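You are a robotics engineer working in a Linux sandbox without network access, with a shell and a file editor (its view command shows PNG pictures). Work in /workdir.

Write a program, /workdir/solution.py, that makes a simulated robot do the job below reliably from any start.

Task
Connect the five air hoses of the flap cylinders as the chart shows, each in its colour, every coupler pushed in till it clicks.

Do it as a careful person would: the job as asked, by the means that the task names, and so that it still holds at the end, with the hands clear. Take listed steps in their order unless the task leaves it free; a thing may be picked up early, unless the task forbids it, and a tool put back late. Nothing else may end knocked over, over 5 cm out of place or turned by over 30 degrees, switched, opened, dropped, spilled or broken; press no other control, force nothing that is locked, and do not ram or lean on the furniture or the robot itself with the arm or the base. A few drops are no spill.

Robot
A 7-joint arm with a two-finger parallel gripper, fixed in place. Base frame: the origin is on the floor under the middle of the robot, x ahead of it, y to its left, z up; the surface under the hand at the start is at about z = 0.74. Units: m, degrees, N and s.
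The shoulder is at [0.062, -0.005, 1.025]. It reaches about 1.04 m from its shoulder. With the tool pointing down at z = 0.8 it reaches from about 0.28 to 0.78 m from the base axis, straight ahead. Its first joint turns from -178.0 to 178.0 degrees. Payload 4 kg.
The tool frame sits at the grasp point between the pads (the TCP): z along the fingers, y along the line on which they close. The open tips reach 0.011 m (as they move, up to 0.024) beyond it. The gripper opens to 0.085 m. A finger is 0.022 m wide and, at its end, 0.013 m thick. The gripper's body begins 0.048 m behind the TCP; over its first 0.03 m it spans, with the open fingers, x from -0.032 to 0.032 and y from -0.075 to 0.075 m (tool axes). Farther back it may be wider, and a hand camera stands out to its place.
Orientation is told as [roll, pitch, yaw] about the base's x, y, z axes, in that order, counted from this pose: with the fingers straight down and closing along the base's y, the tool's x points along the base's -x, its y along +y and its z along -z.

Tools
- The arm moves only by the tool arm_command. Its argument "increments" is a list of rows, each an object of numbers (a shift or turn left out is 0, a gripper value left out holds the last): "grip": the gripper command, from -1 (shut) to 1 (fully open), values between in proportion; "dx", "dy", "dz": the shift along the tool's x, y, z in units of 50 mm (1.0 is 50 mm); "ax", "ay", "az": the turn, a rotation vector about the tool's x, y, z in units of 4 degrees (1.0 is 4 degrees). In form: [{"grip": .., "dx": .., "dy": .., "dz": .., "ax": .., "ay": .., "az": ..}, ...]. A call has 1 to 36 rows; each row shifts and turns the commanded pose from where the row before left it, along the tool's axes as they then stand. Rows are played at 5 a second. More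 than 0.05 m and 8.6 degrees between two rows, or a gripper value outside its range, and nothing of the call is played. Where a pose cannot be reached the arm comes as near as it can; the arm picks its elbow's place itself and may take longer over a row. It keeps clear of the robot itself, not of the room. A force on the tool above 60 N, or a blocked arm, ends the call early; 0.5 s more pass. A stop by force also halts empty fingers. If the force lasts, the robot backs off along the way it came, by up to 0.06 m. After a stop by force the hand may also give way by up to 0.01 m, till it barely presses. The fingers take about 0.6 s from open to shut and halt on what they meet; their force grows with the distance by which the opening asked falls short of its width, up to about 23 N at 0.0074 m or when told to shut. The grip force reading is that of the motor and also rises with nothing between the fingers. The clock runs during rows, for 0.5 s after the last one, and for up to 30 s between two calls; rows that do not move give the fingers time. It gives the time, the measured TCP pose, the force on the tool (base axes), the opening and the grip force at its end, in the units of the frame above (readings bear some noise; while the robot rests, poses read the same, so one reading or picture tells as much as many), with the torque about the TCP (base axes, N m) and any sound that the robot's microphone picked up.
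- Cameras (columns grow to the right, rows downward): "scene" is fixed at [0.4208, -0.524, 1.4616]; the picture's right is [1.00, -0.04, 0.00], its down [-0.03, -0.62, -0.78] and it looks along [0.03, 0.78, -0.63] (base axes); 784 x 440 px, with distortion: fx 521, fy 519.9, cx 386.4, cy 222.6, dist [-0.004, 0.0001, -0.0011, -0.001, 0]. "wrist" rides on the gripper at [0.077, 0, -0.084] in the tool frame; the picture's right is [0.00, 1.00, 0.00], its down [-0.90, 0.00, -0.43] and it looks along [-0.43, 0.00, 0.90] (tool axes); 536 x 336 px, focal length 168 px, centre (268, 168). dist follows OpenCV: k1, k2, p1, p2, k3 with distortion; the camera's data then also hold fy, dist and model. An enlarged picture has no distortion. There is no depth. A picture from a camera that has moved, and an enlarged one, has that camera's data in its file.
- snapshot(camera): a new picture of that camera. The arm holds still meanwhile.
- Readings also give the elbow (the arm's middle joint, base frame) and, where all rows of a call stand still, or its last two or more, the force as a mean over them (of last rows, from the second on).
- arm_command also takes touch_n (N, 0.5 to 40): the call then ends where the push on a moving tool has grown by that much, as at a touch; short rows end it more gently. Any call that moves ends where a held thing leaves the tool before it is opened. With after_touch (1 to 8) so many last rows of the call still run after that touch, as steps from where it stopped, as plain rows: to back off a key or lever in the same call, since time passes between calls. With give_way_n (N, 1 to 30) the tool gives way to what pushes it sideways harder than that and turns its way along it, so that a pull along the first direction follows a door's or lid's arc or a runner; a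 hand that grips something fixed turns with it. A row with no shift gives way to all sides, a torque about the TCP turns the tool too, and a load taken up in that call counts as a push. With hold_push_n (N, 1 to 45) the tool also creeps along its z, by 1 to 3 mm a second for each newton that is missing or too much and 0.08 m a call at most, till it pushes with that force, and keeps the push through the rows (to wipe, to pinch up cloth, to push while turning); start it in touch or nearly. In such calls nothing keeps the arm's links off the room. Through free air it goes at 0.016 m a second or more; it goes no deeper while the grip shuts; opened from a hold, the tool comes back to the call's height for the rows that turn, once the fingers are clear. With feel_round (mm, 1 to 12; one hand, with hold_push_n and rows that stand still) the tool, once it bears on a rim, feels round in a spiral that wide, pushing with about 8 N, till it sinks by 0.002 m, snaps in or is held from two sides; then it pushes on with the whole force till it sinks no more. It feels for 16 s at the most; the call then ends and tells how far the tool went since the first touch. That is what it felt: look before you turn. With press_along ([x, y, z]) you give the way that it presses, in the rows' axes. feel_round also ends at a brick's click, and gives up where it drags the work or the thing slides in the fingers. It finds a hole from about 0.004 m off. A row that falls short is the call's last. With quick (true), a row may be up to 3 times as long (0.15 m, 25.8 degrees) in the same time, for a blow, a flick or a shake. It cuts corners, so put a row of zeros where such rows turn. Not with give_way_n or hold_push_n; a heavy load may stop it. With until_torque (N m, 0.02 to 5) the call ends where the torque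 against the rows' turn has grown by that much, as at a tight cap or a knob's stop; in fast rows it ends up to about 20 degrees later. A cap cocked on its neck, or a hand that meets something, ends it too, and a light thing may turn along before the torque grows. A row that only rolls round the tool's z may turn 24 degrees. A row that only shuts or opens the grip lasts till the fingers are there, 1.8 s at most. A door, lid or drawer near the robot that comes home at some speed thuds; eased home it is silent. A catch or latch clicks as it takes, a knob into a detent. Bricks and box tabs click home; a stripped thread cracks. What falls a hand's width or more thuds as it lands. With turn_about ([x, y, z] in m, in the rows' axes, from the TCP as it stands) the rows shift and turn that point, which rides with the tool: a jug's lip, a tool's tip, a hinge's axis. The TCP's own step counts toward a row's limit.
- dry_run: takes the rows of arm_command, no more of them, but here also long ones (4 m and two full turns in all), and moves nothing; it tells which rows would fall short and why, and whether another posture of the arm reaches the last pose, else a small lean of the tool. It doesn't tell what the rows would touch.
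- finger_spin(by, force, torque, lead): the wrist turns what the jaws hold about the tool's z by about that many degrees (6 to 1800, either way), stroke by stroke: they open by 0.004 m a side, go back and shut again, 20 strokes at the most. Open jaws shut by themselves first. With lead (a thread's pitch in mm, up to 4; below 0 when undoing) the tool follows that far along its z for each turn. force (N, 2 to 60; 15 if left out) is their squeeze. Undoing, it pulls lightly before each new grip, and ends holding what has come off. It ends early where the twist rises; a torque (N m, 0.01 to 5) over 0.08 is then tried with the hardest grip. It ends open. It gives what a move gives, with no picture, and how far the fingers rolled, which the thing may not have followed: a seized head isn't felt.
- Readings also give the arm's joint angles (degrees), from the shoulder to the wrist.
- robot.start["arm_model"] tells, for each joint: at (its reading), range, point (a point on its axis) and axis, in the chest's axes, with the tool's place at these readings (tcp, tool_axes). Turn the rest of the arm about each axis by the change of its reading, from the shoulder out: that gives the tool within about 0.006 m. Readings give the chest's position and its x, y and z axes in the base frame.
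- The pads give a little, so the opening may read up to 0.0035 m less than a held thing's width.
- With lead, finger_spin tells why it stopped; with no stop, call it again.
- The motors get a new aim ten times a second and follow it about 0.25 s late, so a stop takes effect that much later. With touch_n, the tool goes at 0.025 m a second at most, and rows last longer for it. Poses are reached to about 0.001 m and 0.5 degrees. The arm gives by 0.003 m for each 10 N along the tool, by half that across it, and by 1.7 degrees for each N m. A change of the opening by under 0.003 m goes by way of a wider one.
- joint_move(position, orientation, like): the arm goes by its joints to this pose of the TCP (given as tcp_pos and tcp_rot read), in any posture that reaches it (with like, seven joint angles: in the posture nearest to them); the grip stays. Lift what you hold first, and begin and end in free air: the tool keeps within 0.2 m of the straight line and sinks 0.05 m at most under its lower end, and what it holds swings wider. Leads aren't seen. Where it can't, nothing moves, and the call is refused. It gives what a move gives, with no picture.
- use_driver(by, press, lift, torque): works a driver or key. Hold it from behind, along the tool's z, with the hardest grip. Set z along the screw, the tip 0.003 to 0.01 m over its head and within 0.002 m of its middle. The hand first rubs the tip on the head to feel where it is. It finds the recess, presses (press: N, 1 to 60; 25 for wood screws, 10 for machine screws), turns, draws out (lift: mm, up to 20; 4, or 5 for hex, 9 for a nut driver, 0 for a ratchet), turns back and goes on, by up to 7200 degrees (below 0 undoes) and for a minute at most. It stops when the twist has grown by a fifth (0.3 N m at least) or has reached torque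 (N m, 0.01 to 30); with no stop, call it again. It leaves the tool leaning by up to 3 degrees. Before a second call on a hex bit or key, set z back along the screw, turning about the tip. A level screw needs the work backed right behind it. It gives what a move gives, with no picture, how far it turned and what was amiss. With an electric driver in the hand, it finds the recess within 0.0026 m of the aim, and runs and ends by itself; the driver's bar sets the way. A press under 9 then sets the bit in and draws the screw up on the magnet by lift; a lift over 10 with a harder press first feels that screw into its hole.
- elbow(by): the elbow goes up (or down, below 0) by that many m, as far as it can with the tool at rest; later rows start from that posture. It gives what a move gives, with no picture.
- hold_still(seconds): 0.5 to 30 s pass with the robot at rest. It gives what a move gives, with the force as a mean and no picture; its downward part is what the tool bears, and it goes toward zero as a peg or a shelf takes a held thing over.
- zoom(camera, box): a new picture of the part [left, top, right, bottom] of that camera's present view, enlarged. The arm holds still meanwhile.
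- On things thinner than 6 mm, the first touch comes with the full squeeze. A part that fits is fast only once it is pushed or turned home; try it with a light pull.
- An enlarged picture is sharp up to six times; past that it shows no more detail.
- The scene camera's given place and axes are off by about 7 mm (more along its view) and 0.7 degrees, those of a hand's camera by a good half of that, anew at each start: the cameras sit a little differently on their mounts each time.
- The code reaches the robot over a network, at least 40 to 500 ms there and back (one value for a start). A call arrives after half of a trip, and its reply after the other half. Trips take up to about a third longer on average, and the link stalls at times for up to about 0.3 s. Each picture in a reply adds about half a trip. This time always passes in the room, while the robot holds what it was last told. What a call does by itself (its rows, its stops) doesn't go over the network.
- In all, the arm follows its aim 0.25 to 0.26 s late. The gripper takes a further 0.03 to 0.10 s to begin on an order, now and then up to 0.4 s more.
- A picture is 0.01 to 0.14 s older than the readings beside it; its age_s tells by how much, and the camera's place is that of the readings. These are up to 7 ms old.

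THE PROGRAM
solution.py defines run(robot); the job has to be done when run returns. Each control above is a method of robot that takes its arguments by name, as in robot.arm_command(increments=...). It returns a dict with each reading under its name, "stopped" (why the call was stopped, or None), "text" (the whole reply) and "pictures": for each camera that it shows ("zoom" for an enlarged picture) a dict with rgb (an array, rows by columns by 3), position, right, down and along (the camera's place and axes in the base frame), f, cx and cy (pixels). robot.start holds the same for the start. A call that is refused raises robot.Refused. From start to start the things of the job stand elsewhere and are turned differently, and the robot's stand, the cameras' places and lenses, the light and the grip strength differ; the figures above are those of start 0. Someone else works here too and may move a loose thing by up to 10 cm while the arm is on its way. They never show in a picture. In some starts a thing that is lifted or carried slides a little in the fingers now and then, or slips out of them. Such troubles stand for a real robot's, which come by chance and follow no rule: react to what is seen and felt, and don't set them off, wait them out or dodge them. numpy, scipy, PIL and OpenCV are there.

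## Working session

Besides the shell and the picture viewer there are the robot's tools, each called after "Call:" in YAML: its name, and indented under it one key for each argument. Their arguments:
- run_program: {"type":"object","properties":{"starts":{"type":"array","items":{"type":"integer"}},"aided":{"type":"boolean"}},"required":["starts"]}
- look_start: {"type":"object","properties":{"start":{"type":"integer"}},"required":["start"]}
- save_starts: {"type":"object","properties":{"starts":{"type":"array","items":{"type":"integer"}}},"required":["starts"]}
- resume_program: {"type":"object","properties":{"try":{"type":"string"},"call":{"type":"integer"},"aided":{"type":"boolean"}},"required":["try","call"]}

Start 0 reads:
clock: 0.0
tcp_pos: [0.4643, 0.2827, 1.0278]
tcp_rot: [0.0, 0.0, 0.0]
force: [0.5, 0.1, 0.6]
ft_torque: [-0.02, -0.03, 0.0]
opening: 0.0854
grasp_force: 0.1
joint angles: [27.1, 26.9, -12.6, 75.5, 5.8, 78.2, 140.5]
elbow: [0.2322, 0.0788, 1.4001]
chest position: [0.0, -0.0001, 1.0248]
chest axes: [[1.0, 0.0, 0.0], [0.0, 1.0, 0.0], [0.0, 0.0, 1.0]]
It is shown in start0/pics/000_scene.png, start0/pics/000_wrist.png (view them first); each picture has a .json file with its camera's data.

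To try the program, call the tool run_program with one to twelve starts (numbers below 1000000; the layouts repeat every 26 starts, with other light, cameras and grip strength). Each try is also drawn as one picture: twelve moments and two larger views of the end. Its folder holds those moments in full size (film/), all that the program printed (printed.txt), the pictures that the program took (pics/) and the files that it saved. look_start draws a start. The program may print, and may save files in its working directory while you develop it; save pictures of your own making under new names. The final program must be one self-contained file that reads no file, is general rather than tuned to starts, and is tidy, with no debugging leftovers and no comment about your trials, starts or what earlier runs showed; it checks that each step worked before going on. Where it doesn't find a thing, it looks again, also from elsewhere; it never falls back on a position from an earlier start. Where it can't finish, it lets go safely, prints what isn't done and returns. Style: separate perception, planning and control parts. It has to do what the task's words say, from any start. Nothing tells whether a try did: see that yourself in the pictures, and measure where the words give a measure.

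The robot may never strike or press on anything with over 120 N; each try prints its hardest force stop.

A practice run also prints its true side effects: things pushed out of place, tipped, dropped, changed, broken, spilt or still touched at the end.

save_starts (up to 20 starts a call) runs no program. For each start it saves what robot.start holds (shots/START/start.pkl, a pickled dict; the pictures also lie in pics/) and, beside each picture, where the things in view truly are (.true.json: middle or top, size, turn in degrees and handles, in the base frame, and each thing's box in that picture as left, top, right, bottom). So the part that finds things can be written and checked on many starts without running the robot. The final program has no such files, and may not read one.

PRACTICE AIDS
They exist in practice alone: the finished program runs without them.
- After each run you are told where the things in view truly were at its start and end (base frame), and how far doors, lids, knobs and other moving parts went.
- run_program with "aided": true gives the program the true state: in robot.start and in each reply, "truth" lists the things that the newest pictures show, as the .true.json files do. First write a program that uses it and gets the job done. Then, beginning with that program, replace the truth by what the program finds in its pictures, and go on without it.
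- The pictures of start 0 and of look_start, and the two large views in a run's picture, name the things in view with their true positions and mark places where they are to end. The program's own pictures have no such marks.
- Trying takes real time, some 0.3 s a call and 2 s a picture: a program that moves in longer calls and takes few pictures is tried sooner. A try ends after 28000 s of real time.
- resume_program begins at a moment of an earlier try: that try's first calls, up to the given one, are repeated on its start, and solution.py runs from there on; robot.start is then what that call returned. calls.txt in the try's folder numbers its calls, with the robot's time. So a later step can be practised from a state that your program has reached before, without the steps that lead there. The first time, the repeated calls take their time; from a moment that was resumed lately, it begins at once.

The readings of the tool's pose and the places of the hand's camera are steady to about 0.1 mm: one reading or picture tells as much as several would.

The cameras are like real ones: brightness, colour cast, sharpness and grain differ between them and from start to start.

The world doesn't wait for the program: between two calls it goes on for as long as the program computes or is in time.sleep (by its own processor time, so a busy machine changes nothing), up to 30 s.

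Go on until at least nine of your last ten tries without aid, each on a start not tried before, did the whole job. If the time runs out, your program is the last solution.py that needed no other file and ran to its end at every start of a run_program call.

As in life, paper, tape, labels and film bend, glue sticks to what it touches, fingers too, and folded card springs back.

```bash
cd /workdir; ls -laR . | head -50; cat start0/pics/*.json; nproc; free -g; python3 -c "import cv2, numpy, scipy; print(cv2.__version__, numpy.__version__, scipy.__version__)"
```

```text
.:
total 16
drwxr-xr-x  4 agent agent 4096 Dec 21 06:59 .
drwxr-xr-x 22 root  root  4096 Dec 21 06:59 ..
drwxr-xr-x  2 agent agent 4096 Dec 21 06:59 pics
drwxr-xr-x  3 agent agent 4096 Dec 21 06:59 start0

./pics:
total 8
drwxr-xr-x 2 agent agent 4096 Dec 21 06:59 .
drwxr-xr-x 4 agent agent 4096 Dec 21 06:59 ..

./start0:
total 12
drwxr-xr-x 3 agent agent 4096 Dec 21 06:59 .
drwxr-xr-x 4 agent agent 4096 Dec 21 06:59 ..
drwxr-xr-x 2 agent agent 4096 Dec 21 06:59 pics

./start0/pics:
total 712
drwxr-xr-x 2 agent agent   4096 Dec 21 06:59 .
drwxr-xr-x 3 agent agent   4096 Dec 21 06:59 ..
-rw-r--r-- 1 agent agent    275 Jan  1  1970 000_scene.json
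-rw-r--r-- 1 agent agent 445771 Jan  1  1970 000_scene.png
-rw-r--r-- 1 agent agent    196 Jan  1  1970 000_wrist.json
-rw-r--r-- 1 agent agent 264236 Jan  1  1970 000_wrist.png
{"position": [0.4208, -0.524, 1.4616], "right": [0.9991, -0.0423, 0.0], "down": [-0.0264, -0.6246, -0.7805], "along": [0.033, 0.7798, -0.6251], "f": 521.0, "cx": 386.4, "cy": 222.6, "fy": 519.9, "dist": [-0.004, 0.0001, -0.0011, -0.001, 0], "model": "radial", "age_s": 0.033}{"position": [0.3874, 0.2824, 1.1119], "right": [0.0016, 1.0, -0.001], "down": [0.9022, -0.0011, 0.4314], "along": [0.4314, -0.0016, -0.9022], "f": 168.2, "cx": 268.0, "cy": 168.0, "age_s": 0.018}2
               total        used        free      shared  buff/cache   available
Mem:               3           0           3           0           0           3
Swap:              0           0           0
4.12.0 2.3.5 1.16.1
```

View /workdir/start0/pics/000_scene.png

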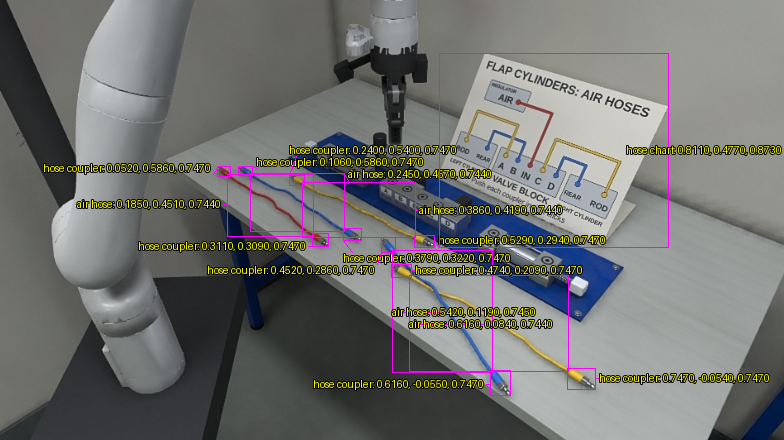

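View /workdir/start0/pics/000_wrist.png

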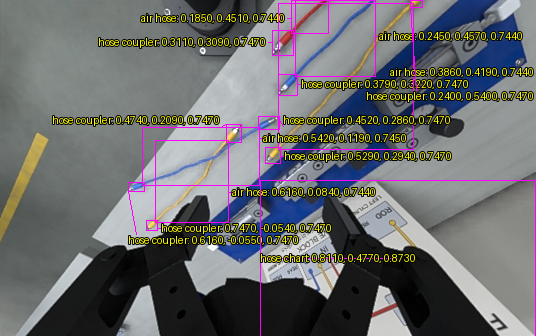

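Call:
save_starts:
  starts: [0,1,2,3,4,5,6,7,8,9,10,11,12]

```text
shots/0: start.pkl, pics/000_scene.true.json, pics/000_wrist.true.json
shots/1: start.pkl, pics/000_scene.true.json, pics/000_wrist.true.json
shots/2: start.pkl, pics/000_scene.true.json, pics/000_wrist.true.json
shots/3: start.pkl, pics/000_scene.true.json, pics/000_wrist.true.json
shots/4: start.pkl, pics/000_scene.true.json, pics/000_wrist.true.json
shots/5: start.pkl, pics/000_scene.true.json, pics/000_wrist.true.json
shots/6: start.pkl, pics/000_scene.true.json, pics/000_wrist.true.json
shots/7: start.pkl, pics/000_scene.true.json, pics/000_wrist.true.json
shots/8: start.pkl, pics/000_scene.true.json, pics/000_wrist.true.json
shots/9: start.pkl, pics/000_scene.true.json, pics/000_wrist.true.json
shots/10: start.pkl, pics/000_scene.true.json, pics/000_wrist.true.json
shots/11: start.pkl, pics/000_scene.true.json, pics/000_wrist.true.json
shots/12: start.pkl, pics/000_scene.true.json, pics/000_wrist.true.json
```

Call:
save_starts:
  starts: [13,14,15,16,17,18,19]

```text
shots/13: start.pkl, pics/000_scene.true.json, pics/000_wrist.true.json
shots/14: start.pkl, pics/000_scene.true.json, pics/000_wrist.true.json
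shots/15: start.pkl, pics/000_scene.true.json, pics/000_wrist.true.json
shots/16: start.pkl, pics/000_scene.true.json, pics/000_wrist.true.json
shots/17: start.pkl, pics/000_scene.true.json, pics/000_wrist.true.json
shots/18: start.pkl, pics/000_scene.true.json, pics/000_wrist.true.json
shots/19: start.pkl, pics/000_scene.true.json, pics/000_wrist.true.json
```

```bash
cd /workdir; ls -R shots/0; cat shots/0/pics/000_scene.true.json; python3 -c "
import pickle
d=pickle.load(open('shots/0/start.pkl','rb'))
for k,v in d.items():
    if k=='pictures':
        for c,p in v.items(): print(c,{a:(b if a!='rgb' else b.shape) for a,b in p.items()})
    else: print(k,v)
"
```

```text
shots/0:
pics
start.pkl

shots/0/pics:
000_scene.json
000_scene.png
000_scene.true.json
000_wrist.json
000_wrist.png
000_wrist.true.json
{"time_s": 0.0, "things": [{"name": "air hose", "centre": [0.185, 0.451, 0.744], "corners": [[0.296, 0.325, 0.747], [0.296, 0.325, 0.747], [0.067, 0.569, 0.747], [0.067, 0.569, 0.747]], "top_z": 0.747, "box": [227, 174, 313, 236]}, {"name": "hose coupler", "centre": [0.052, 0.586, 0.747], "size": [0.014, 0.015, 0.047], "yaw": 49.0, "tilt": 90, "foot_top_z": [0.74, 0.754], "box": [217, 166, 230, 176]}, {"name": "hose coupler", "centre": [0.311, 0.309, 0.747], "size": [0.014, 0.015, 0.047], "yaw": -139.0, "tilt": 90, "foot_top_z": [0.74, 0.754], "box": [312, 233, 328, 246]}, {"name": "air hose", "centre": [0.245, 0.457, 0.744], "corners": [[0.122, 0.57, 0.747], [0.362, 0.338, 0.747], [0.362, 0.338, 0.747], [0.122, 0.57, 0.747]], "top_z": 0.747, "box": [250, 173, 344, 231]}, {"name": "hose coupler", "centre": [0.106, 0.586, 0.747], "size": [0.014, 0.015, 0.047], "yaw": 54.0, "tilt": 90, "foot_top_z": [0.74, 0.754], "box": [238, 166, 252, 175]}, {"name": "hose coupler",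 "centre": [0.379, 0.322, 0.747], "size": [0.014, 0.015, 0.047], "yaw": -138.0, "tilt": 90, "foot_top_z": [0.74, 0.754], "box": [343, 228, 361, 240]}, {"name": "air hose", "centre": [0.386, 0.419, 0.744], "corners": [[0.256, 0.525, 0.747], [0.511, 0.308, 0.747], [0.511, 0.308, 0.747], [0.256, 0.525, 0.747]], "top_z": 0.747, "box": [302, 182, 415, 237]}, {"name": "hose coupler", "centre": [0.24, 0.54, 0.747], "size": [0.014, 0.015, 0.047], "yaw": 53.0, "tilt": 90, "foot_top_z": [0.74, 0.754], "box": [289, 175, 304, 185]}, {"name": "hose coupler", "centre": [0.529, 0.294, 0.747], "size": [0.014, 0.015, 0.047], "yaw": -134.0, "tilt": 90, "foot_top_z": [0.74, 0.754], "box": [414, 235, 434, 247]}, {"name": "air hose", "centre": [0.542, 0.119, 0.745], "corners": [[0.608, -0.035, 0.747], [0.608, -0.035, 0.747], [0.462, 0.266, 0.747], [0.462, 0.266, 0.747]], "top_z": 0.75, "box": [392, 250, 492, 372]}, {"name": "hose coupler", "centre": [0.452, 0.286, 0.747], "size": [0.014, 0.015, 0.047], "yaw": 29.0, "tilt": 91, "foot_top_z": [0.736, 0.758], "box": [381, 237, 395, 252]}, {"name": "hose coupler", "centre": [0.616, -0.055, 0.747], "size": [0.014, 0.015, 0.047], "yaw": -158.0, "tilt": 91, "foot_top_z": [0.736, 0.758], "box": [490, 370, 510, 395]}, {"name": "air hose", "centre": [0.616, 0.084, 0.744], "corners": [[0.491, 0.194, 0.747], [0.732, -0.037, 0.747], [0.732, -0.037, 0.747], [0.491, 0.194, 0.747]], "top_z": 0.747, "box": [409, 275, 568, 371]}, {"name": "hose coupler", "centre": [0.474, 0.209, 0.747], "size": [0.014, 0.015, 0.047], "yaw": 53.0, "tilt": 90, "foot_top_z": [0.74, 0.754], "box": [391, 264, 411, 277]}, {"name": "hose coupler", "centre": [0.747, -0.054, 0.747], "size": [0.014, 0.015, 0.047], "yaw": -143.0, "tilt": 90, "foot_top_z": [0.74, 0.754], "box": [567, 368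, 595, 389]}, {"name": "hose chart", "centre": [0.811, 0.477, 0.873], "size": [0.42, 0.193, 0.265], "yaw": -44.0, "tilt": 0, "foot_top_z": [0.74, 1.005], "box": [439, 53, 668, 247]}]}stopped None
text clock: 0.0
tcp_pos: [0.4643, 0.2827, 1.0278]
tcp_rot: [0.0, 0.0, 0.0]
force: [0.5, 0.1, 0.6]
ft_torque: [-0.02, -0.03, 0.0]
opening: 0.0854
grasp_force: 0.1
joint angles: [27.1, 26.9, -12.6, 75.5, 5.8, 78.2, 140.5]
elbow: [0.2322, 0.0788, 1.4001]
chest position: [0.0, -0.0001, 1.0248]
chest axes: [[1.0, 0.0, 0.0], [0.0, 1.0, 0.0], [0.0, 0.0, 1.0]]
clock 0.0
tcp_pos [0.4643, 0.2827, 1.0278]
tcp_rot [0.0, 0.0, 0.0]
force [0.5, 0.1, 0.6]
ft_torque [-0.02, -0.03, 0.0]
opening 0.0854
grasp_force 0.1
joint angles [27.1, 26.9, -12.6, 75.5, 5.8, 78.2, 140.5]
elbow [0.2322, 0.0788, 1.4001]
chest position [0.0, -0.0001, 1.0248]
chest axes [[1.0, 0.0, 0.0], [0.0, 1.0, 0.0], [0.0, 0.0, 1.0]]
scene {'position': array([ 0.4208, -0.524 ,  1.4616]), 'right': array([ 0.9991, -0.0423,  0.    ]), 'down': array([-0.0264, -0.6246, -0.7805]), 'along': array([ 0.033 ,  0.7798, -0.6251]), 'f': 521.0, 'cx': 386.4, 'cy': 222.6, 'fy': 519.9, 'dist': array([-0.004 ,  0.0001, -0.0011, -0.001 ,  0.    ]), 'model': 'radial', 'age_s': 0.033, 'rgb': (440, 784, 3)}
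wrist {'position': array([0.3874, 0.2824, 1.1119]), 'right': array([ 0.0016,  1.    , -0.001 ]), 'down': array([ 0.9022, -0.0011,  0.4314]), 'along': array([ 0.4314, -0.0016, -0.9022]), 'f': 168.2, 'cx': 268.0, 'cy': 168.0, 'age_s': 0.018, 'rgb': (336, 536, 3)}
arm_model {'at': [27.1, 26.9, -12.57, 75.48, 5.77, 78.18, 140.45], 'range': [[-175.0, 175.0], [-126.0, 126.0], [-175.0, 175.0], [2.0, 145.0], [-175.0, 175.0], [-117.0, 117.0], [-175.0, 175.0]], 'point': [[0.06, 0.0, -0.1284], [0.0624, -0.0048, 0.0], [0.1501, 0.0329, 0.1876], [0.2309, 0.0812, 0.3759], [0.3843, 0.2161, 0.334], [0.4642, 0.2822, 0.3124], [0.4642, 0.2825, 0.145]], 'axis': [[0.0, 0.0, 1.0], [-0.4556, 0.8902, 0.0], [-0.4028, -0.2061, -0.8918], [-0.6175, 0.7804, 0.0985], [-0.7551, -0.6231, 0.2038], [-0.6365, 0.7713, 0.0001], [-0.0007, -0.0007, 1.0]], 'slides': [False, False, False, False, False, False, False], 'tcp': [0.4643, 0.2826, 0.0029], 'tool_axes': [[-1.0, 0.0003, -0.0007], [0.0003, 1.0, 0.0007], [0.0007, 0.0007, -1.0]]}
```

```bash
cd /workdir; mkdir -p dev; cat > dev/mont.py <<'E'
import sys, cv2, numpy as np
def mont(ims, cols, out, scale=1):
    h=max(i.shape[0] for i in ims); w=max(i.shape[1] for i in ims)
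    rows=(len(ims)+cols-1)//cols
    M=np.zeros((rows*h,cols*w,3),np.uint8)
    for k,i in enumerate(ims):
        M[k//cols*h:k//cols*h+i.shape[0],k%cols*w:k%cols*w+i.shape[1]]=i
    if scale!=1: M=cv2.resize(M,None,fx=scale,fy=scale,interpolation=cv2.INTER_CUBIC if scale>1 else cv2.INTER_AREA)
    cv2.imwrite(out,M)
if __name__=='__main__':
    out=sys.argv[1]; cols=int(sys.argv[2]); sc=float(sys.argv[3])
    mont([cv2.imread(f) for f in sys.argv[4:]],cols,out,sc)
E
python3 dev/mont.py dev/a.png 2 1 shots/{0,1,2,3,4,5}/pics/000_scene.png; python3 dev/mont.py dev/b.png 2 1 shots/{6,7,8,9,10,11}/pics/000_scene.png;  python3 dev/mont.py dev/c.png 2 1 shots/{12,13,14,15,16,17,18,19}/pics/000_scene.png
```

```text
(no output)
```

View /workdir/dev/a.png

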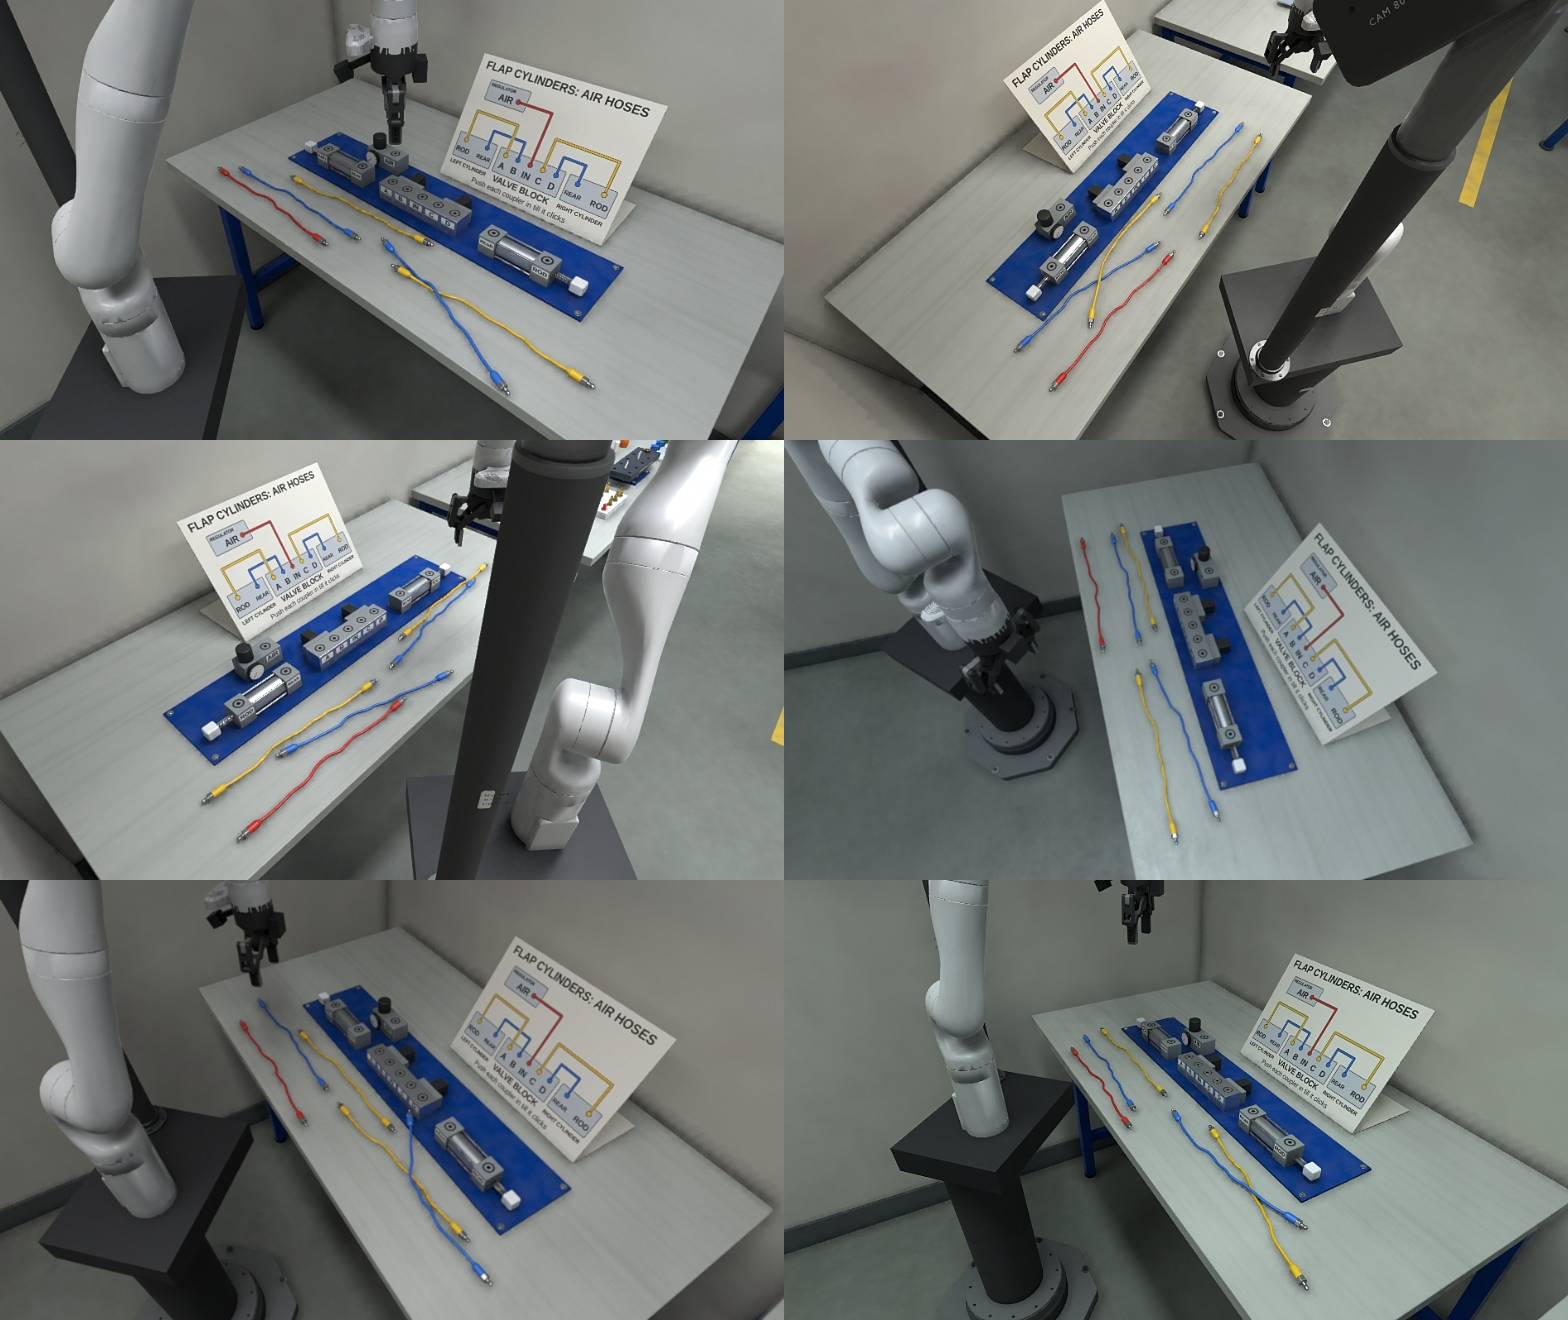

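View /workdir/dev/b.png

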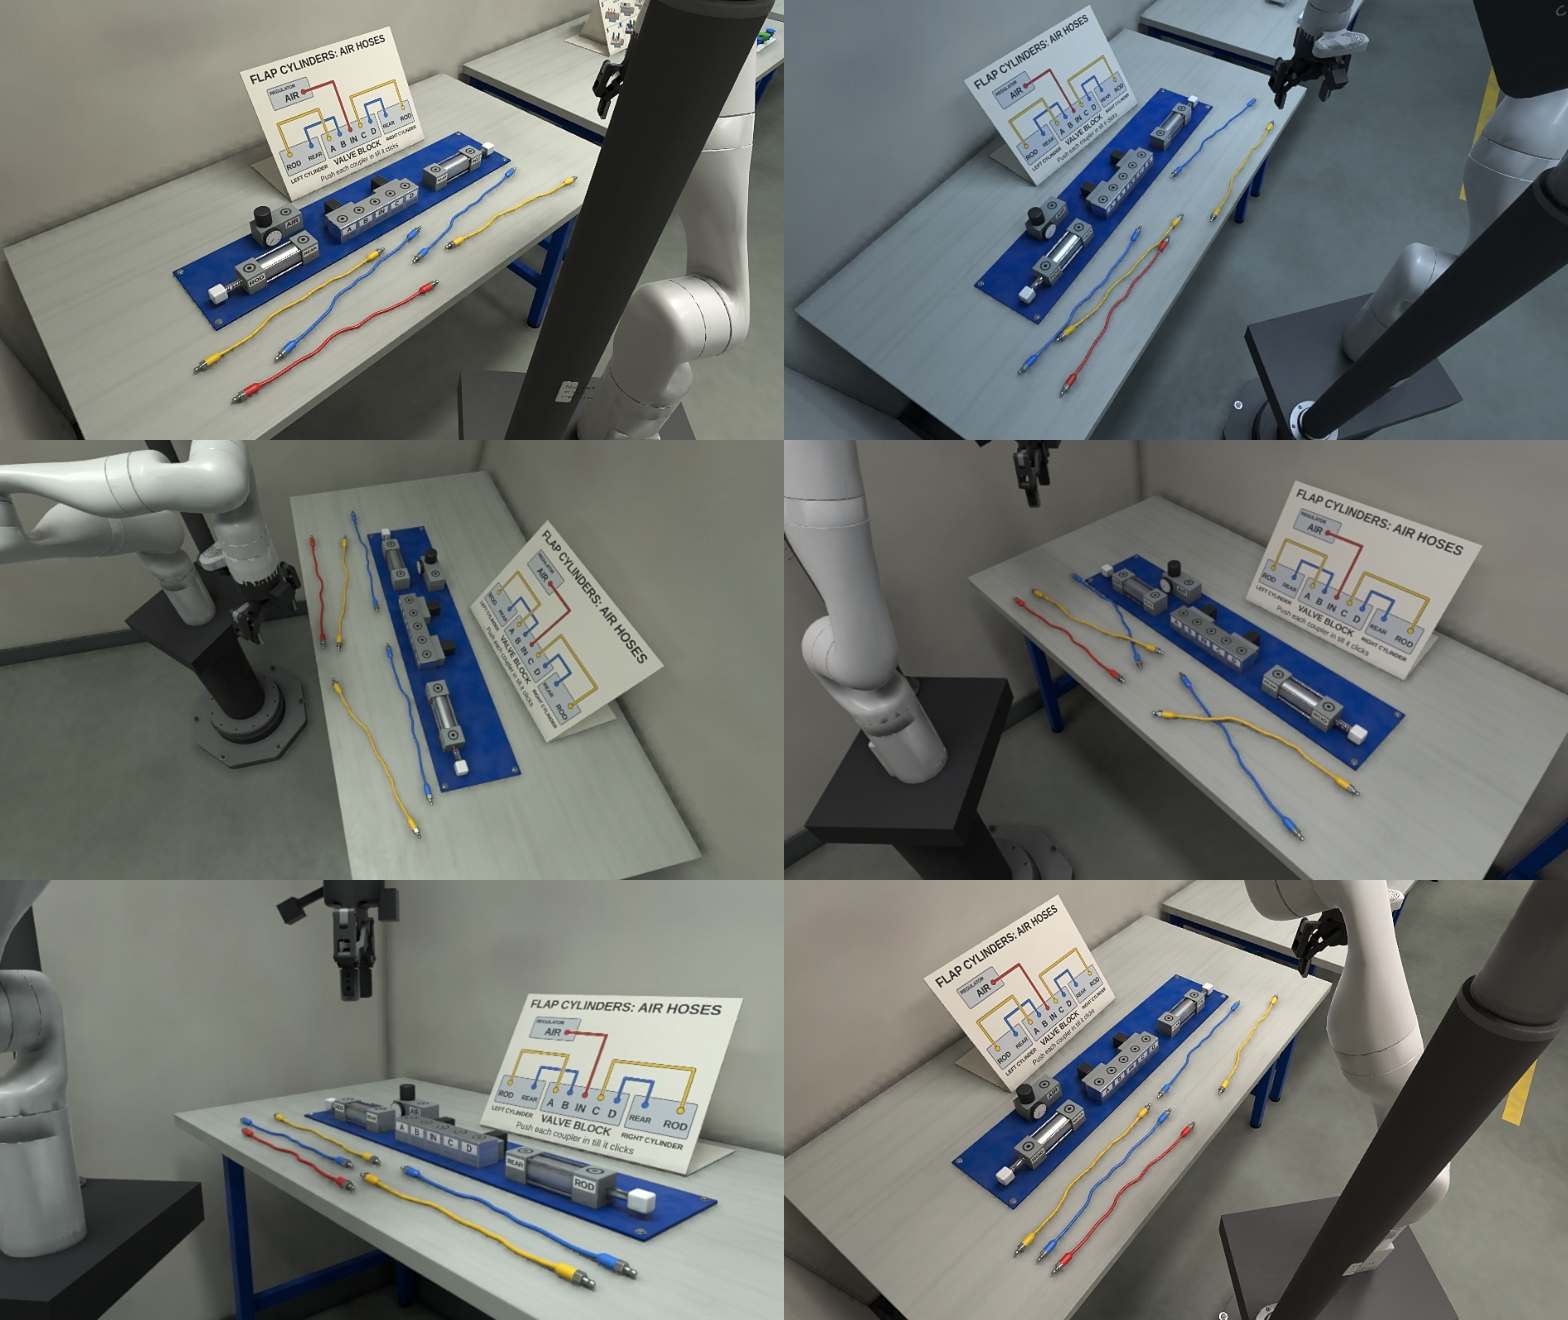

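View /workdir/dev/c.png

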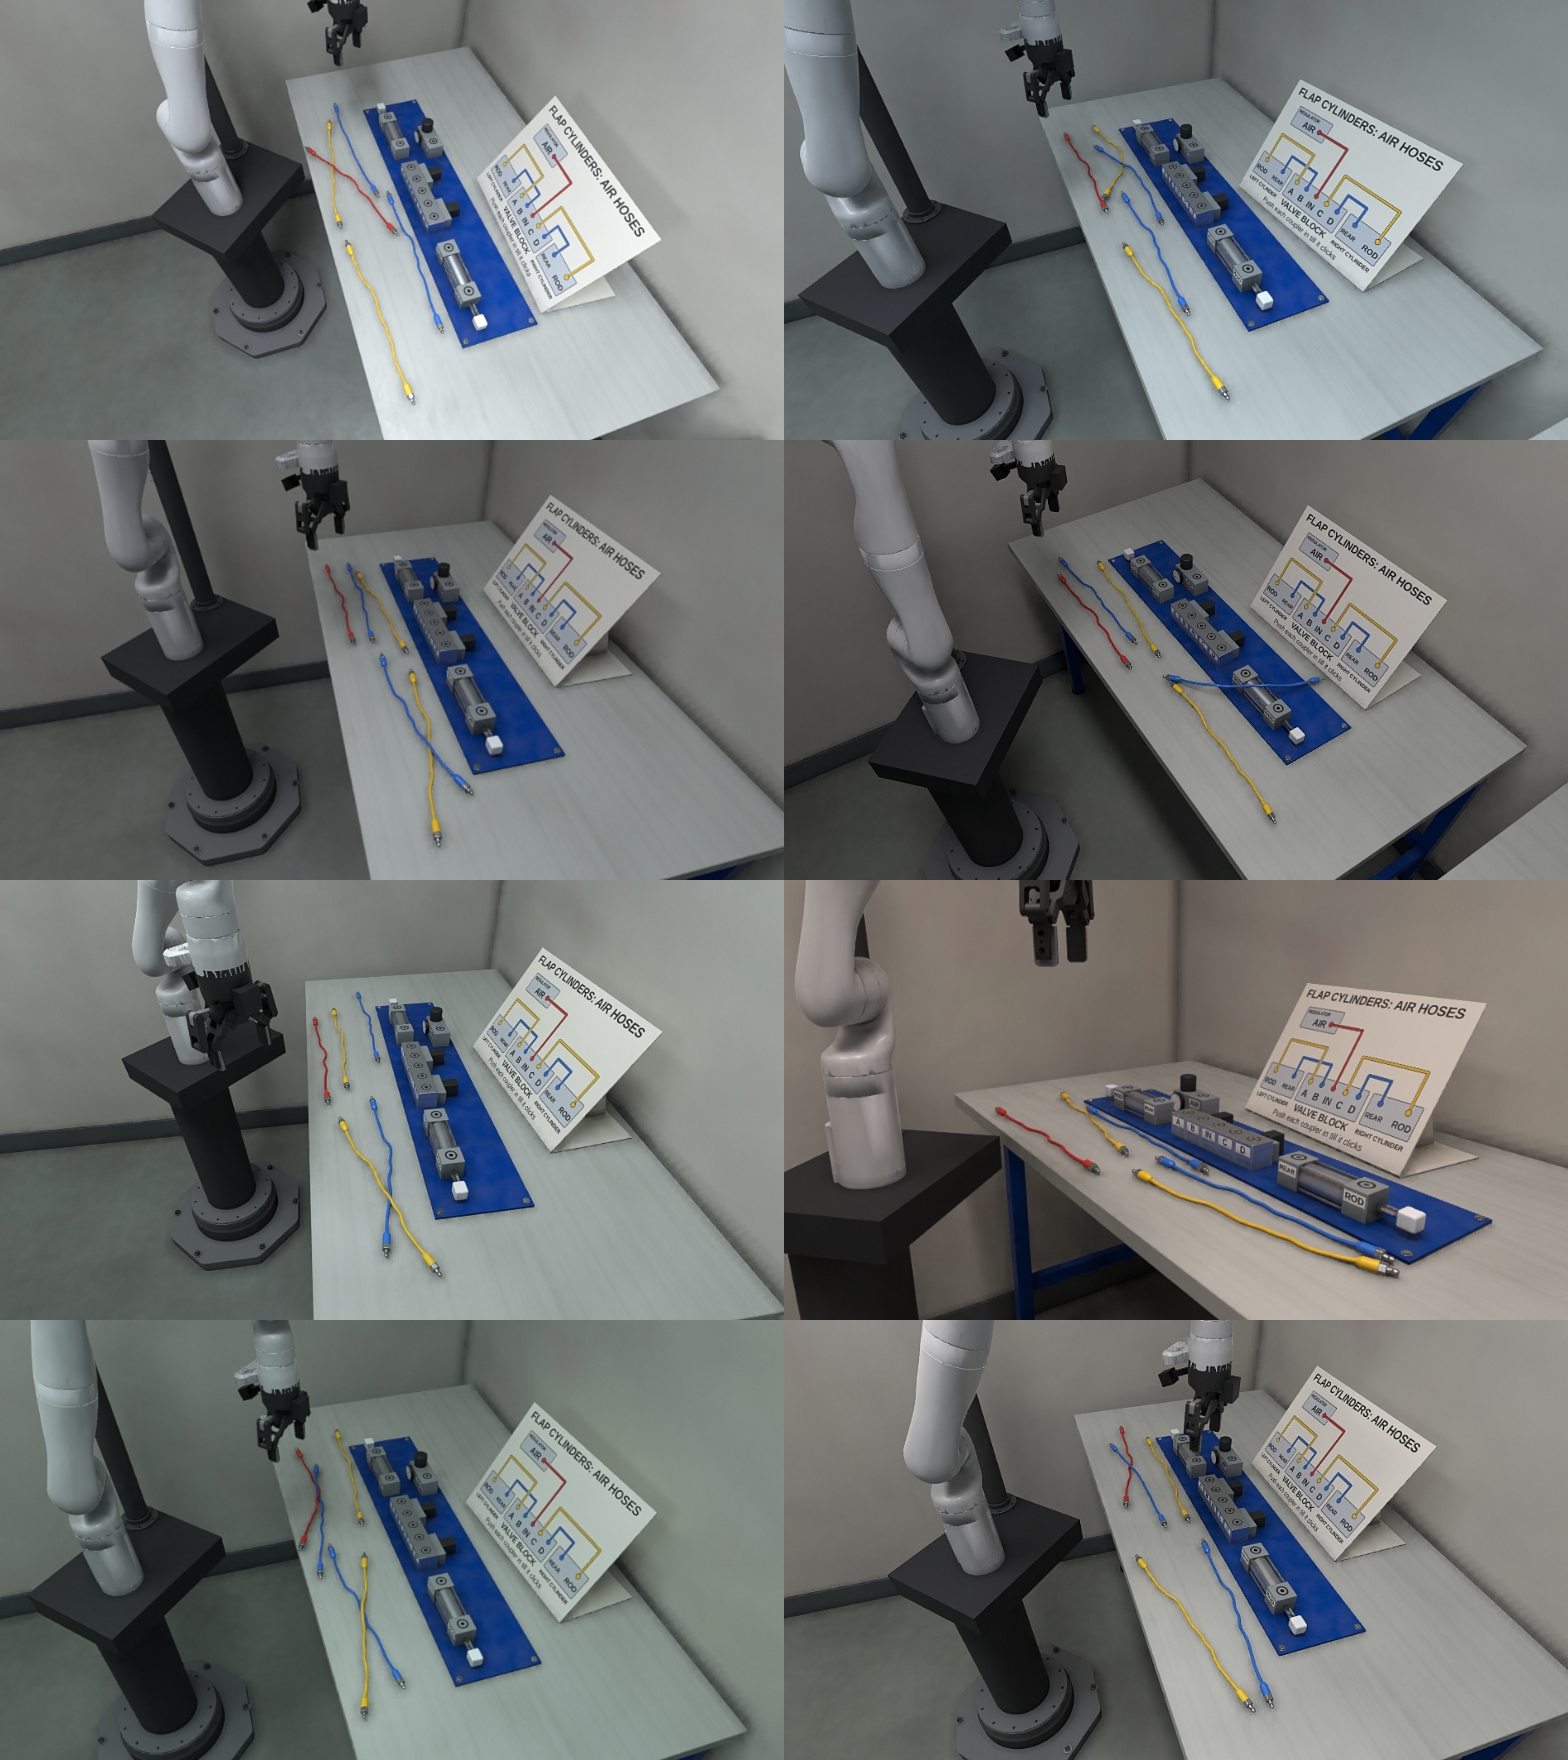

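Call:
save_starts:
  starts: [20,21,22,23,24,25]

```text
shots/20: start.pkl, pics/000_scene.true.json, pics/000_wrist.true.json
shots/21: start.pkl, pics/000_scene.true.json, pics/000_wrist.true.json
shots/22: start.pkl, pics/000_scene.true.json, pics/000_wrist.true.json
shots/23: start.pkl, pics/000_scene.true.json, pics/000_wrist.true.json
shots/24: start.pkl, pics/000_scene.true.json, pics/000_wrist.true.json
shots/25: start.pkl, pics/000_scene.true.json, pics/000_wrist.true.json
```

```bash
cd /workdir; cat > dev/t1.py <<'E'
import json,cv2,numpy as np,pickle,sys
sys.path.insert(0,'dev')
from mont import mont
ims=[]
for s in range(26):
    try: t=json.load(open(f'shots/{s}/pics/000_scene.true.json'))
    except: continue
    d=pickle.load(open(f'shots/{s}/start.pkl','rb'))
    im=cv2.imread(f'shots/{s}/pics/000_scene.png')
    names=set(x['name'] for x in t['things'])
    ch=[x for x in t['things'] if x['name']=='hose chart'][0]
    b=ch['box']; c=im[max(b[1],0):b[3],b[0]:b[2]]
    sc=min(390/c.shape[1],300/c.shape[0])
    c=cv2.resize(c,None,fx=sc,fy=sc,interpolation=cv2.INTER_CUBIC); cv2.putText(c,str(s),(5,20),0,0.7,(0,0,255),2)
    ims.append(c)
    print(s,d['tcp_pos'],d['tcp_rot'],ch['centre'],ch['yaw'],ch['size'],ch['foot_top_z'],names-{'hose chart','air hose','hose coupler'},d['chest position'],d['arm_model']['point'][1], d['pictures']['wrist']['f'],d['pictures']['wrist']['rgb'].shape)
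mont(ims[:20],4,'dev/a.png')
E
python3 dev/t1.py
```

```text
0 [0.4643, 0.2827, 1.0278] [0.0, 0.0, 0.0] [0.811, 0.477, 0.873] -44.0 [0.42, 0.193, 0.265] [0.74, 1.005] set() [0.0, -0.0001, 1.0248] [0.0624, -0.0048, 0.0] 168.2 (336, 536, 3)Traceback (most recent call last):
  File "/workdir/dev/t1.py", line 11, in <module>
    ch=[x for x in t['things'] if x['name']=='hose chart'][0]
       ~~~~~~~~~~~~~~~~~~~~~~~~~~~~~~~~~~~~~~~~~~~~~~~~~~~^^^
IndexError: list index out of range
```

View /workdir/dev/a.png

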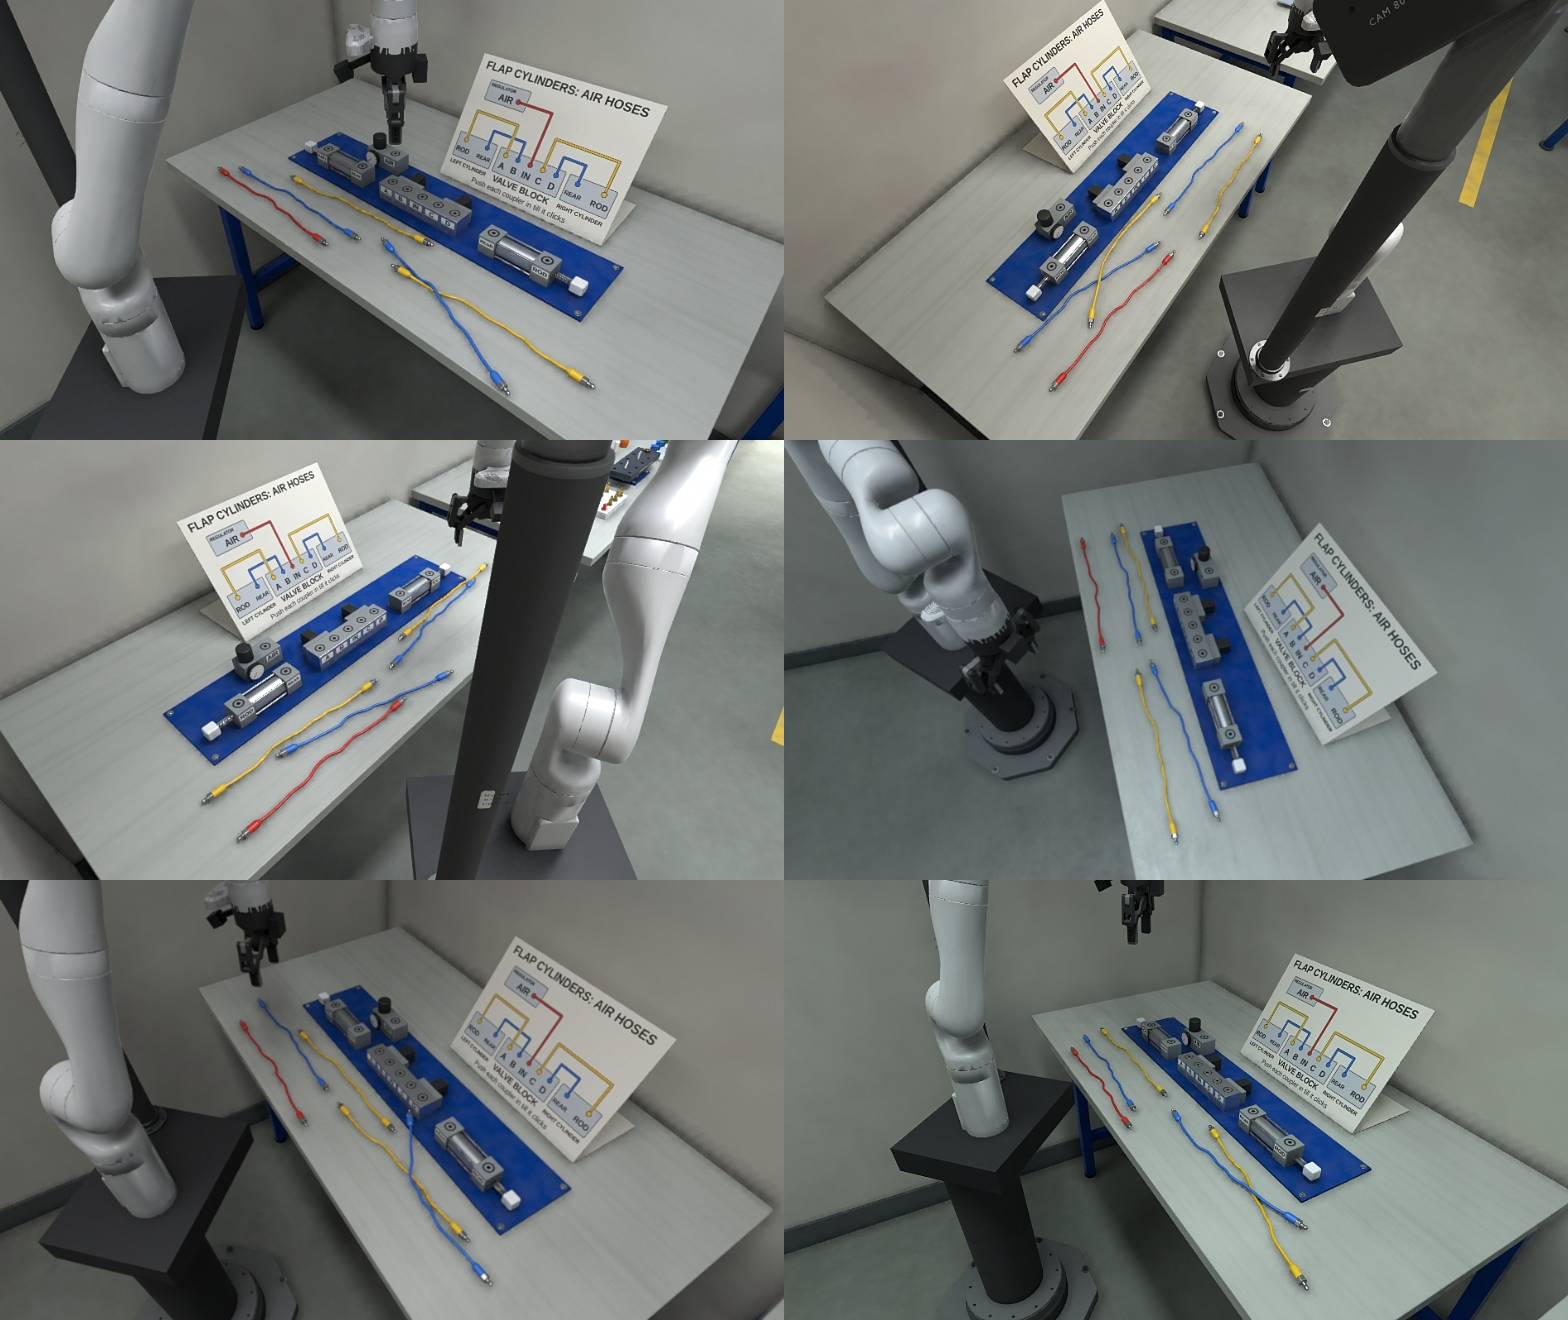

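```bash
cd /workdir; cat > dev/t1.py <<'E'
import json,cv2,numpy as np,pickle,sys
sys.path.insert(0,'dev')
from mont import mont
ims=[]
for s in range(26):
    t=json.load(open(f'shots/{s}/pics/000_scene.true.json'))
    tw=json.load(open(f'shots/{s}/pics/000_wrist.true.json'))
    d=pickle.load(open(f'shots/{s}/start.pkl','rb'))
    im=cv2.imread(f'shots/{s}/pics/000_scene.png')
    names=set(x['name'] for x in t['things']+tw['things'])
    ch=[x for x in t['things'] if x['name']=='hose chart']
    cp=[x for x in t['things'] if x['name']=='hose coupler']
    print(s,d['tcp_pos'],d['tcp_rot'],[(c['centre'],c['yaw']) for c in ch],names-{'hose chart','air hose','hose coupler'},d['chest position'], d['pictures']['wrist']['f'],len(cp),np.round(np.median([c['centre'][2] for c in cp]),3), d['joint angles'])
    if not ch: continue
    b=ch[0]['box']; c=im[max(b[1],0):b[3],b[0]:b[2]]
    sc=min(310/c.shape[1],260/c.shape[0])
    c=cv2.resize(c,None,fx=sc,fy=sc,interpolation=cv2.INTER_CUBIC); cv2.putText(c,str(s),(5,20),0,0.7,(0,0,255),2)
    ims.append(c)
mont(ims,5,'dev/a.png')
E
python3 dev/t1.py; python3 dev/mont.py dev/b.png 2 1 shots/{20,21,22,23,24,25}/pics/000_scene.png
```

```text
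0 [0.4643, 0.2827, 1.0278] [0.0, 0.0, 0.0] [([0.811, 0.477, 0.873], -44.0)] set() [0.0, -0.0001, 1.0248] 168.2 10 0.747 [27.1, 26.9, -12.6, 75.5, 5.8, 78.2, 140.5]
1 [0.4599, -0.0021, 1.0786] [0.0, 0.0, 0.0] [] set() [-0.0001, -0.0001, 1.0247] 168.2 10 0.747 [127.6, -44.8, 77.3, 88.1, 44.4, 100.2, 134.6]
2 [0.5421, 0.0376, 1.0084] [0.0, 0.0, 0.0] [] set() [0.0001, 0.0001, 1.0249] 168.2 10 0.747 [-25.8, 35.0, -53.2, 79.1, 27.8, 79.5, 152.6]
3 [0.4539, -0.0725, 1.0452] [0.0, 0.0, 0.0] [] set() [-0.0002, -0.0001, 1.0246] 168.2 10 0.747 [13.8, 14.0, 31.6, 92.3, -7.5, 75.8, -161.2]
4 [0.1674, 0.4204, 0.9988] [0.0, 0.0, 0.0] [] set() [0.0, 0.0, 1.0248] 168.2 10 0.747 [74.7, 19.5, -1.1, 91.5, 0.4, 68.9, 104.2]
5 [0.3152, 0.3347, 1.0969] [0.0, 0.0, 0.0] [] set() [-0.0001, 0.0002, 1.0247] 168.2 10 0.747 [52.9, 14.8, 0.6, 79.8, -0.2, 85.4, 127.6]
6 [0.5382, -0.0748, 1.024] [0.0, 0.0, 0.0] [] set() [0.0, -0.0001, 1.025] 168.2 10 0.747 [16.5, 28.2, 41.7, 79.4, -18.7, 79.3, -154.8]
7 [0.4546, 0.0428, 1.075] [0.0, 0.0, 0.0] [] set() [0.0, -0.0002, 1.0248] 168.2 10 0.747 [-39.4, 24.0, -67.7, 86.2, 22.2, 84.6, 151.4]
8 [0.4566, -0.0527, 1.0413] [0.0, 0.0, 0.0] [] set() [-0.0001, -0.0001, 1.0247] 168.2 10 0.747 [120.2, -47.8, 78.3, 93.6, 46.8, 96.2, 139.2]
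9 [0.2641, 0.3863, 1.0862] [0.0, 0.0, 0.0] [] set() [0.0, 0.0, 1.0248] 168.2 10 0.747 [63.6, 17.1, 2.3, 78.6, -0.7, 84.3, 118.6]
10 [0.4387, 0.1375, 1.037] [0.0, 0.0, 0.0] [] set() [0.0001, 0.0002, 1.0248] 168.2 10 0.747 [-22.2, 24.4, -61.3, 90.8, 21.7, 77.9, 138.4]
11 [0.4361, -0.018, 1.0869] [0.0, -0.1, 0.0] [] set() [-0.0, 0.0, 1.0248] 168.2 10 0.747 [57.0, 31.3, 98.0, 90.9, -31.1, 93.4, -139.6]
12 [0.2444, 0.3895, 1.0302] [0.0, 0.0, 0.0] [] set() [0.0, -0.0001, 1.0248] 168.2 10 0.747 [64.9, 17.8, 0.5, 88.1, -0.2, 74.2, 115.7]
13 [0.2534, 0.3721, 0.9998] [0.1, 0.0, 0.0] [] set() [0.0, -0.0, 1.0248] 168.2 10 0.747 [60.6, 17.6, -2.3, 94.1, 0.7, 68.2, 116.9]
14 [0.3616, 0.2328, 1.0152] [0.0, 0.0, 0.0] [] set() [0.0001, -0.0001, 1.0247] 168.2 10 0.747 [22.7, 13.0, -18.3, 98.3, 4.3, 69.3, 137.9]
15 [0.2075, 0.3138, 1.1068] [0.0, 0.0, 0.0] [] set() [-0.0002, -0.0001, 1.0248] 168.2 10 0.747 [64.6, 4.6, 0.0, 90.5, 0.0, 84.9, 115.4]
16 [0.5235, -0.1585, 1.0123] [0.0, 0.0, 0.0] [] set() [0.0, 0.0, 1.0249] 168.2 10 0.747 [6.2, 29.5, 41.7, 79.7, -19.6, 78.1, -144.2]
17 [0.4346, -0.1489, 1.0858] [0.0, 0.0, 0.0] [] set() [-0.0001, -0.0, 1.0246] 168.2 10 0.747 [-1.9, 12.8, 25.8, 85.5, -5.6, 82.9, -152.2]
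18 [0.341, 0.2852, 1.0265] [0.0, 0.0, 0.0] [] set() [-0.0, -0.0, 1.0246] 168.2 10 0.747 [40.6, 14.2, -6.0, 93.9, 1.5, 72.0, 133.2]
19 [0.4531, 0.2867, 1.0115] [0.0, 0.0, 0.0] [([0.666, 0.572, 0.873], -44.0)] set() [0.0, -0.0001, 1.0248] 168.2 10 0.747 [27.6, 26.6, -13.4, 79.1, 6.2, 75.0, 138.9]
20 [0.5085, 0.1915, 0.9992] [0.0, 0.0, 0.0] [([0.864, 0.403, 0.873], -47.0)] set() [0.0, -0.0002, 1.0249] 168.2 10 0.747 [0.2, 31.5, -38.3, 79.8, 19.5, 75.4, 140.8]
21 [0.4601, 0.0121, 1.0209] [0.0, -0.1, 0.0] [] set() [0.0001, -0.0, 1.0248] 168.2 10 0.747 [127.9, -42.3, 86.6, 96.6, 42.3, 87.4, 135.1]
22 [0.3551, 0.292, 1.0913] [0.1, 0.0, 0.0] [] set() [0.0, -0.0001, 1.0249] 168.2 10 0.747 [42.9, 14.1, -2.1, 81.8, 0.5, 84.1, 135.0]
23 [0.4832, 0.0203, 1.0] [0.0, 0.0, 0.0] [] set() [-0.0, 0.0, 1.0249] 168.2 10 0.747 [-42.9, 45.5, -86.8, 91.8, 45.5, 86.4, 133.8]
24 [0.3368, 0.2508, 1.0688] [0.0, 0.0, 0.0] [] set() [-0.0001, 0.0, 1.0249] 168.2 10 0.747 [34.9, 9.3, -8.5, 92.2, 1.4, 78.6, 136.5]
25 [0.299, 0.3356, 1.0651] [0.0, 0.0, 0.0] [] set() [-0.0, 0.0002, 1.0247] 168.2 10 0.747 [54.3, 14.2, 0.0, 86.5, 0.0, 79.3, 125.7]
```

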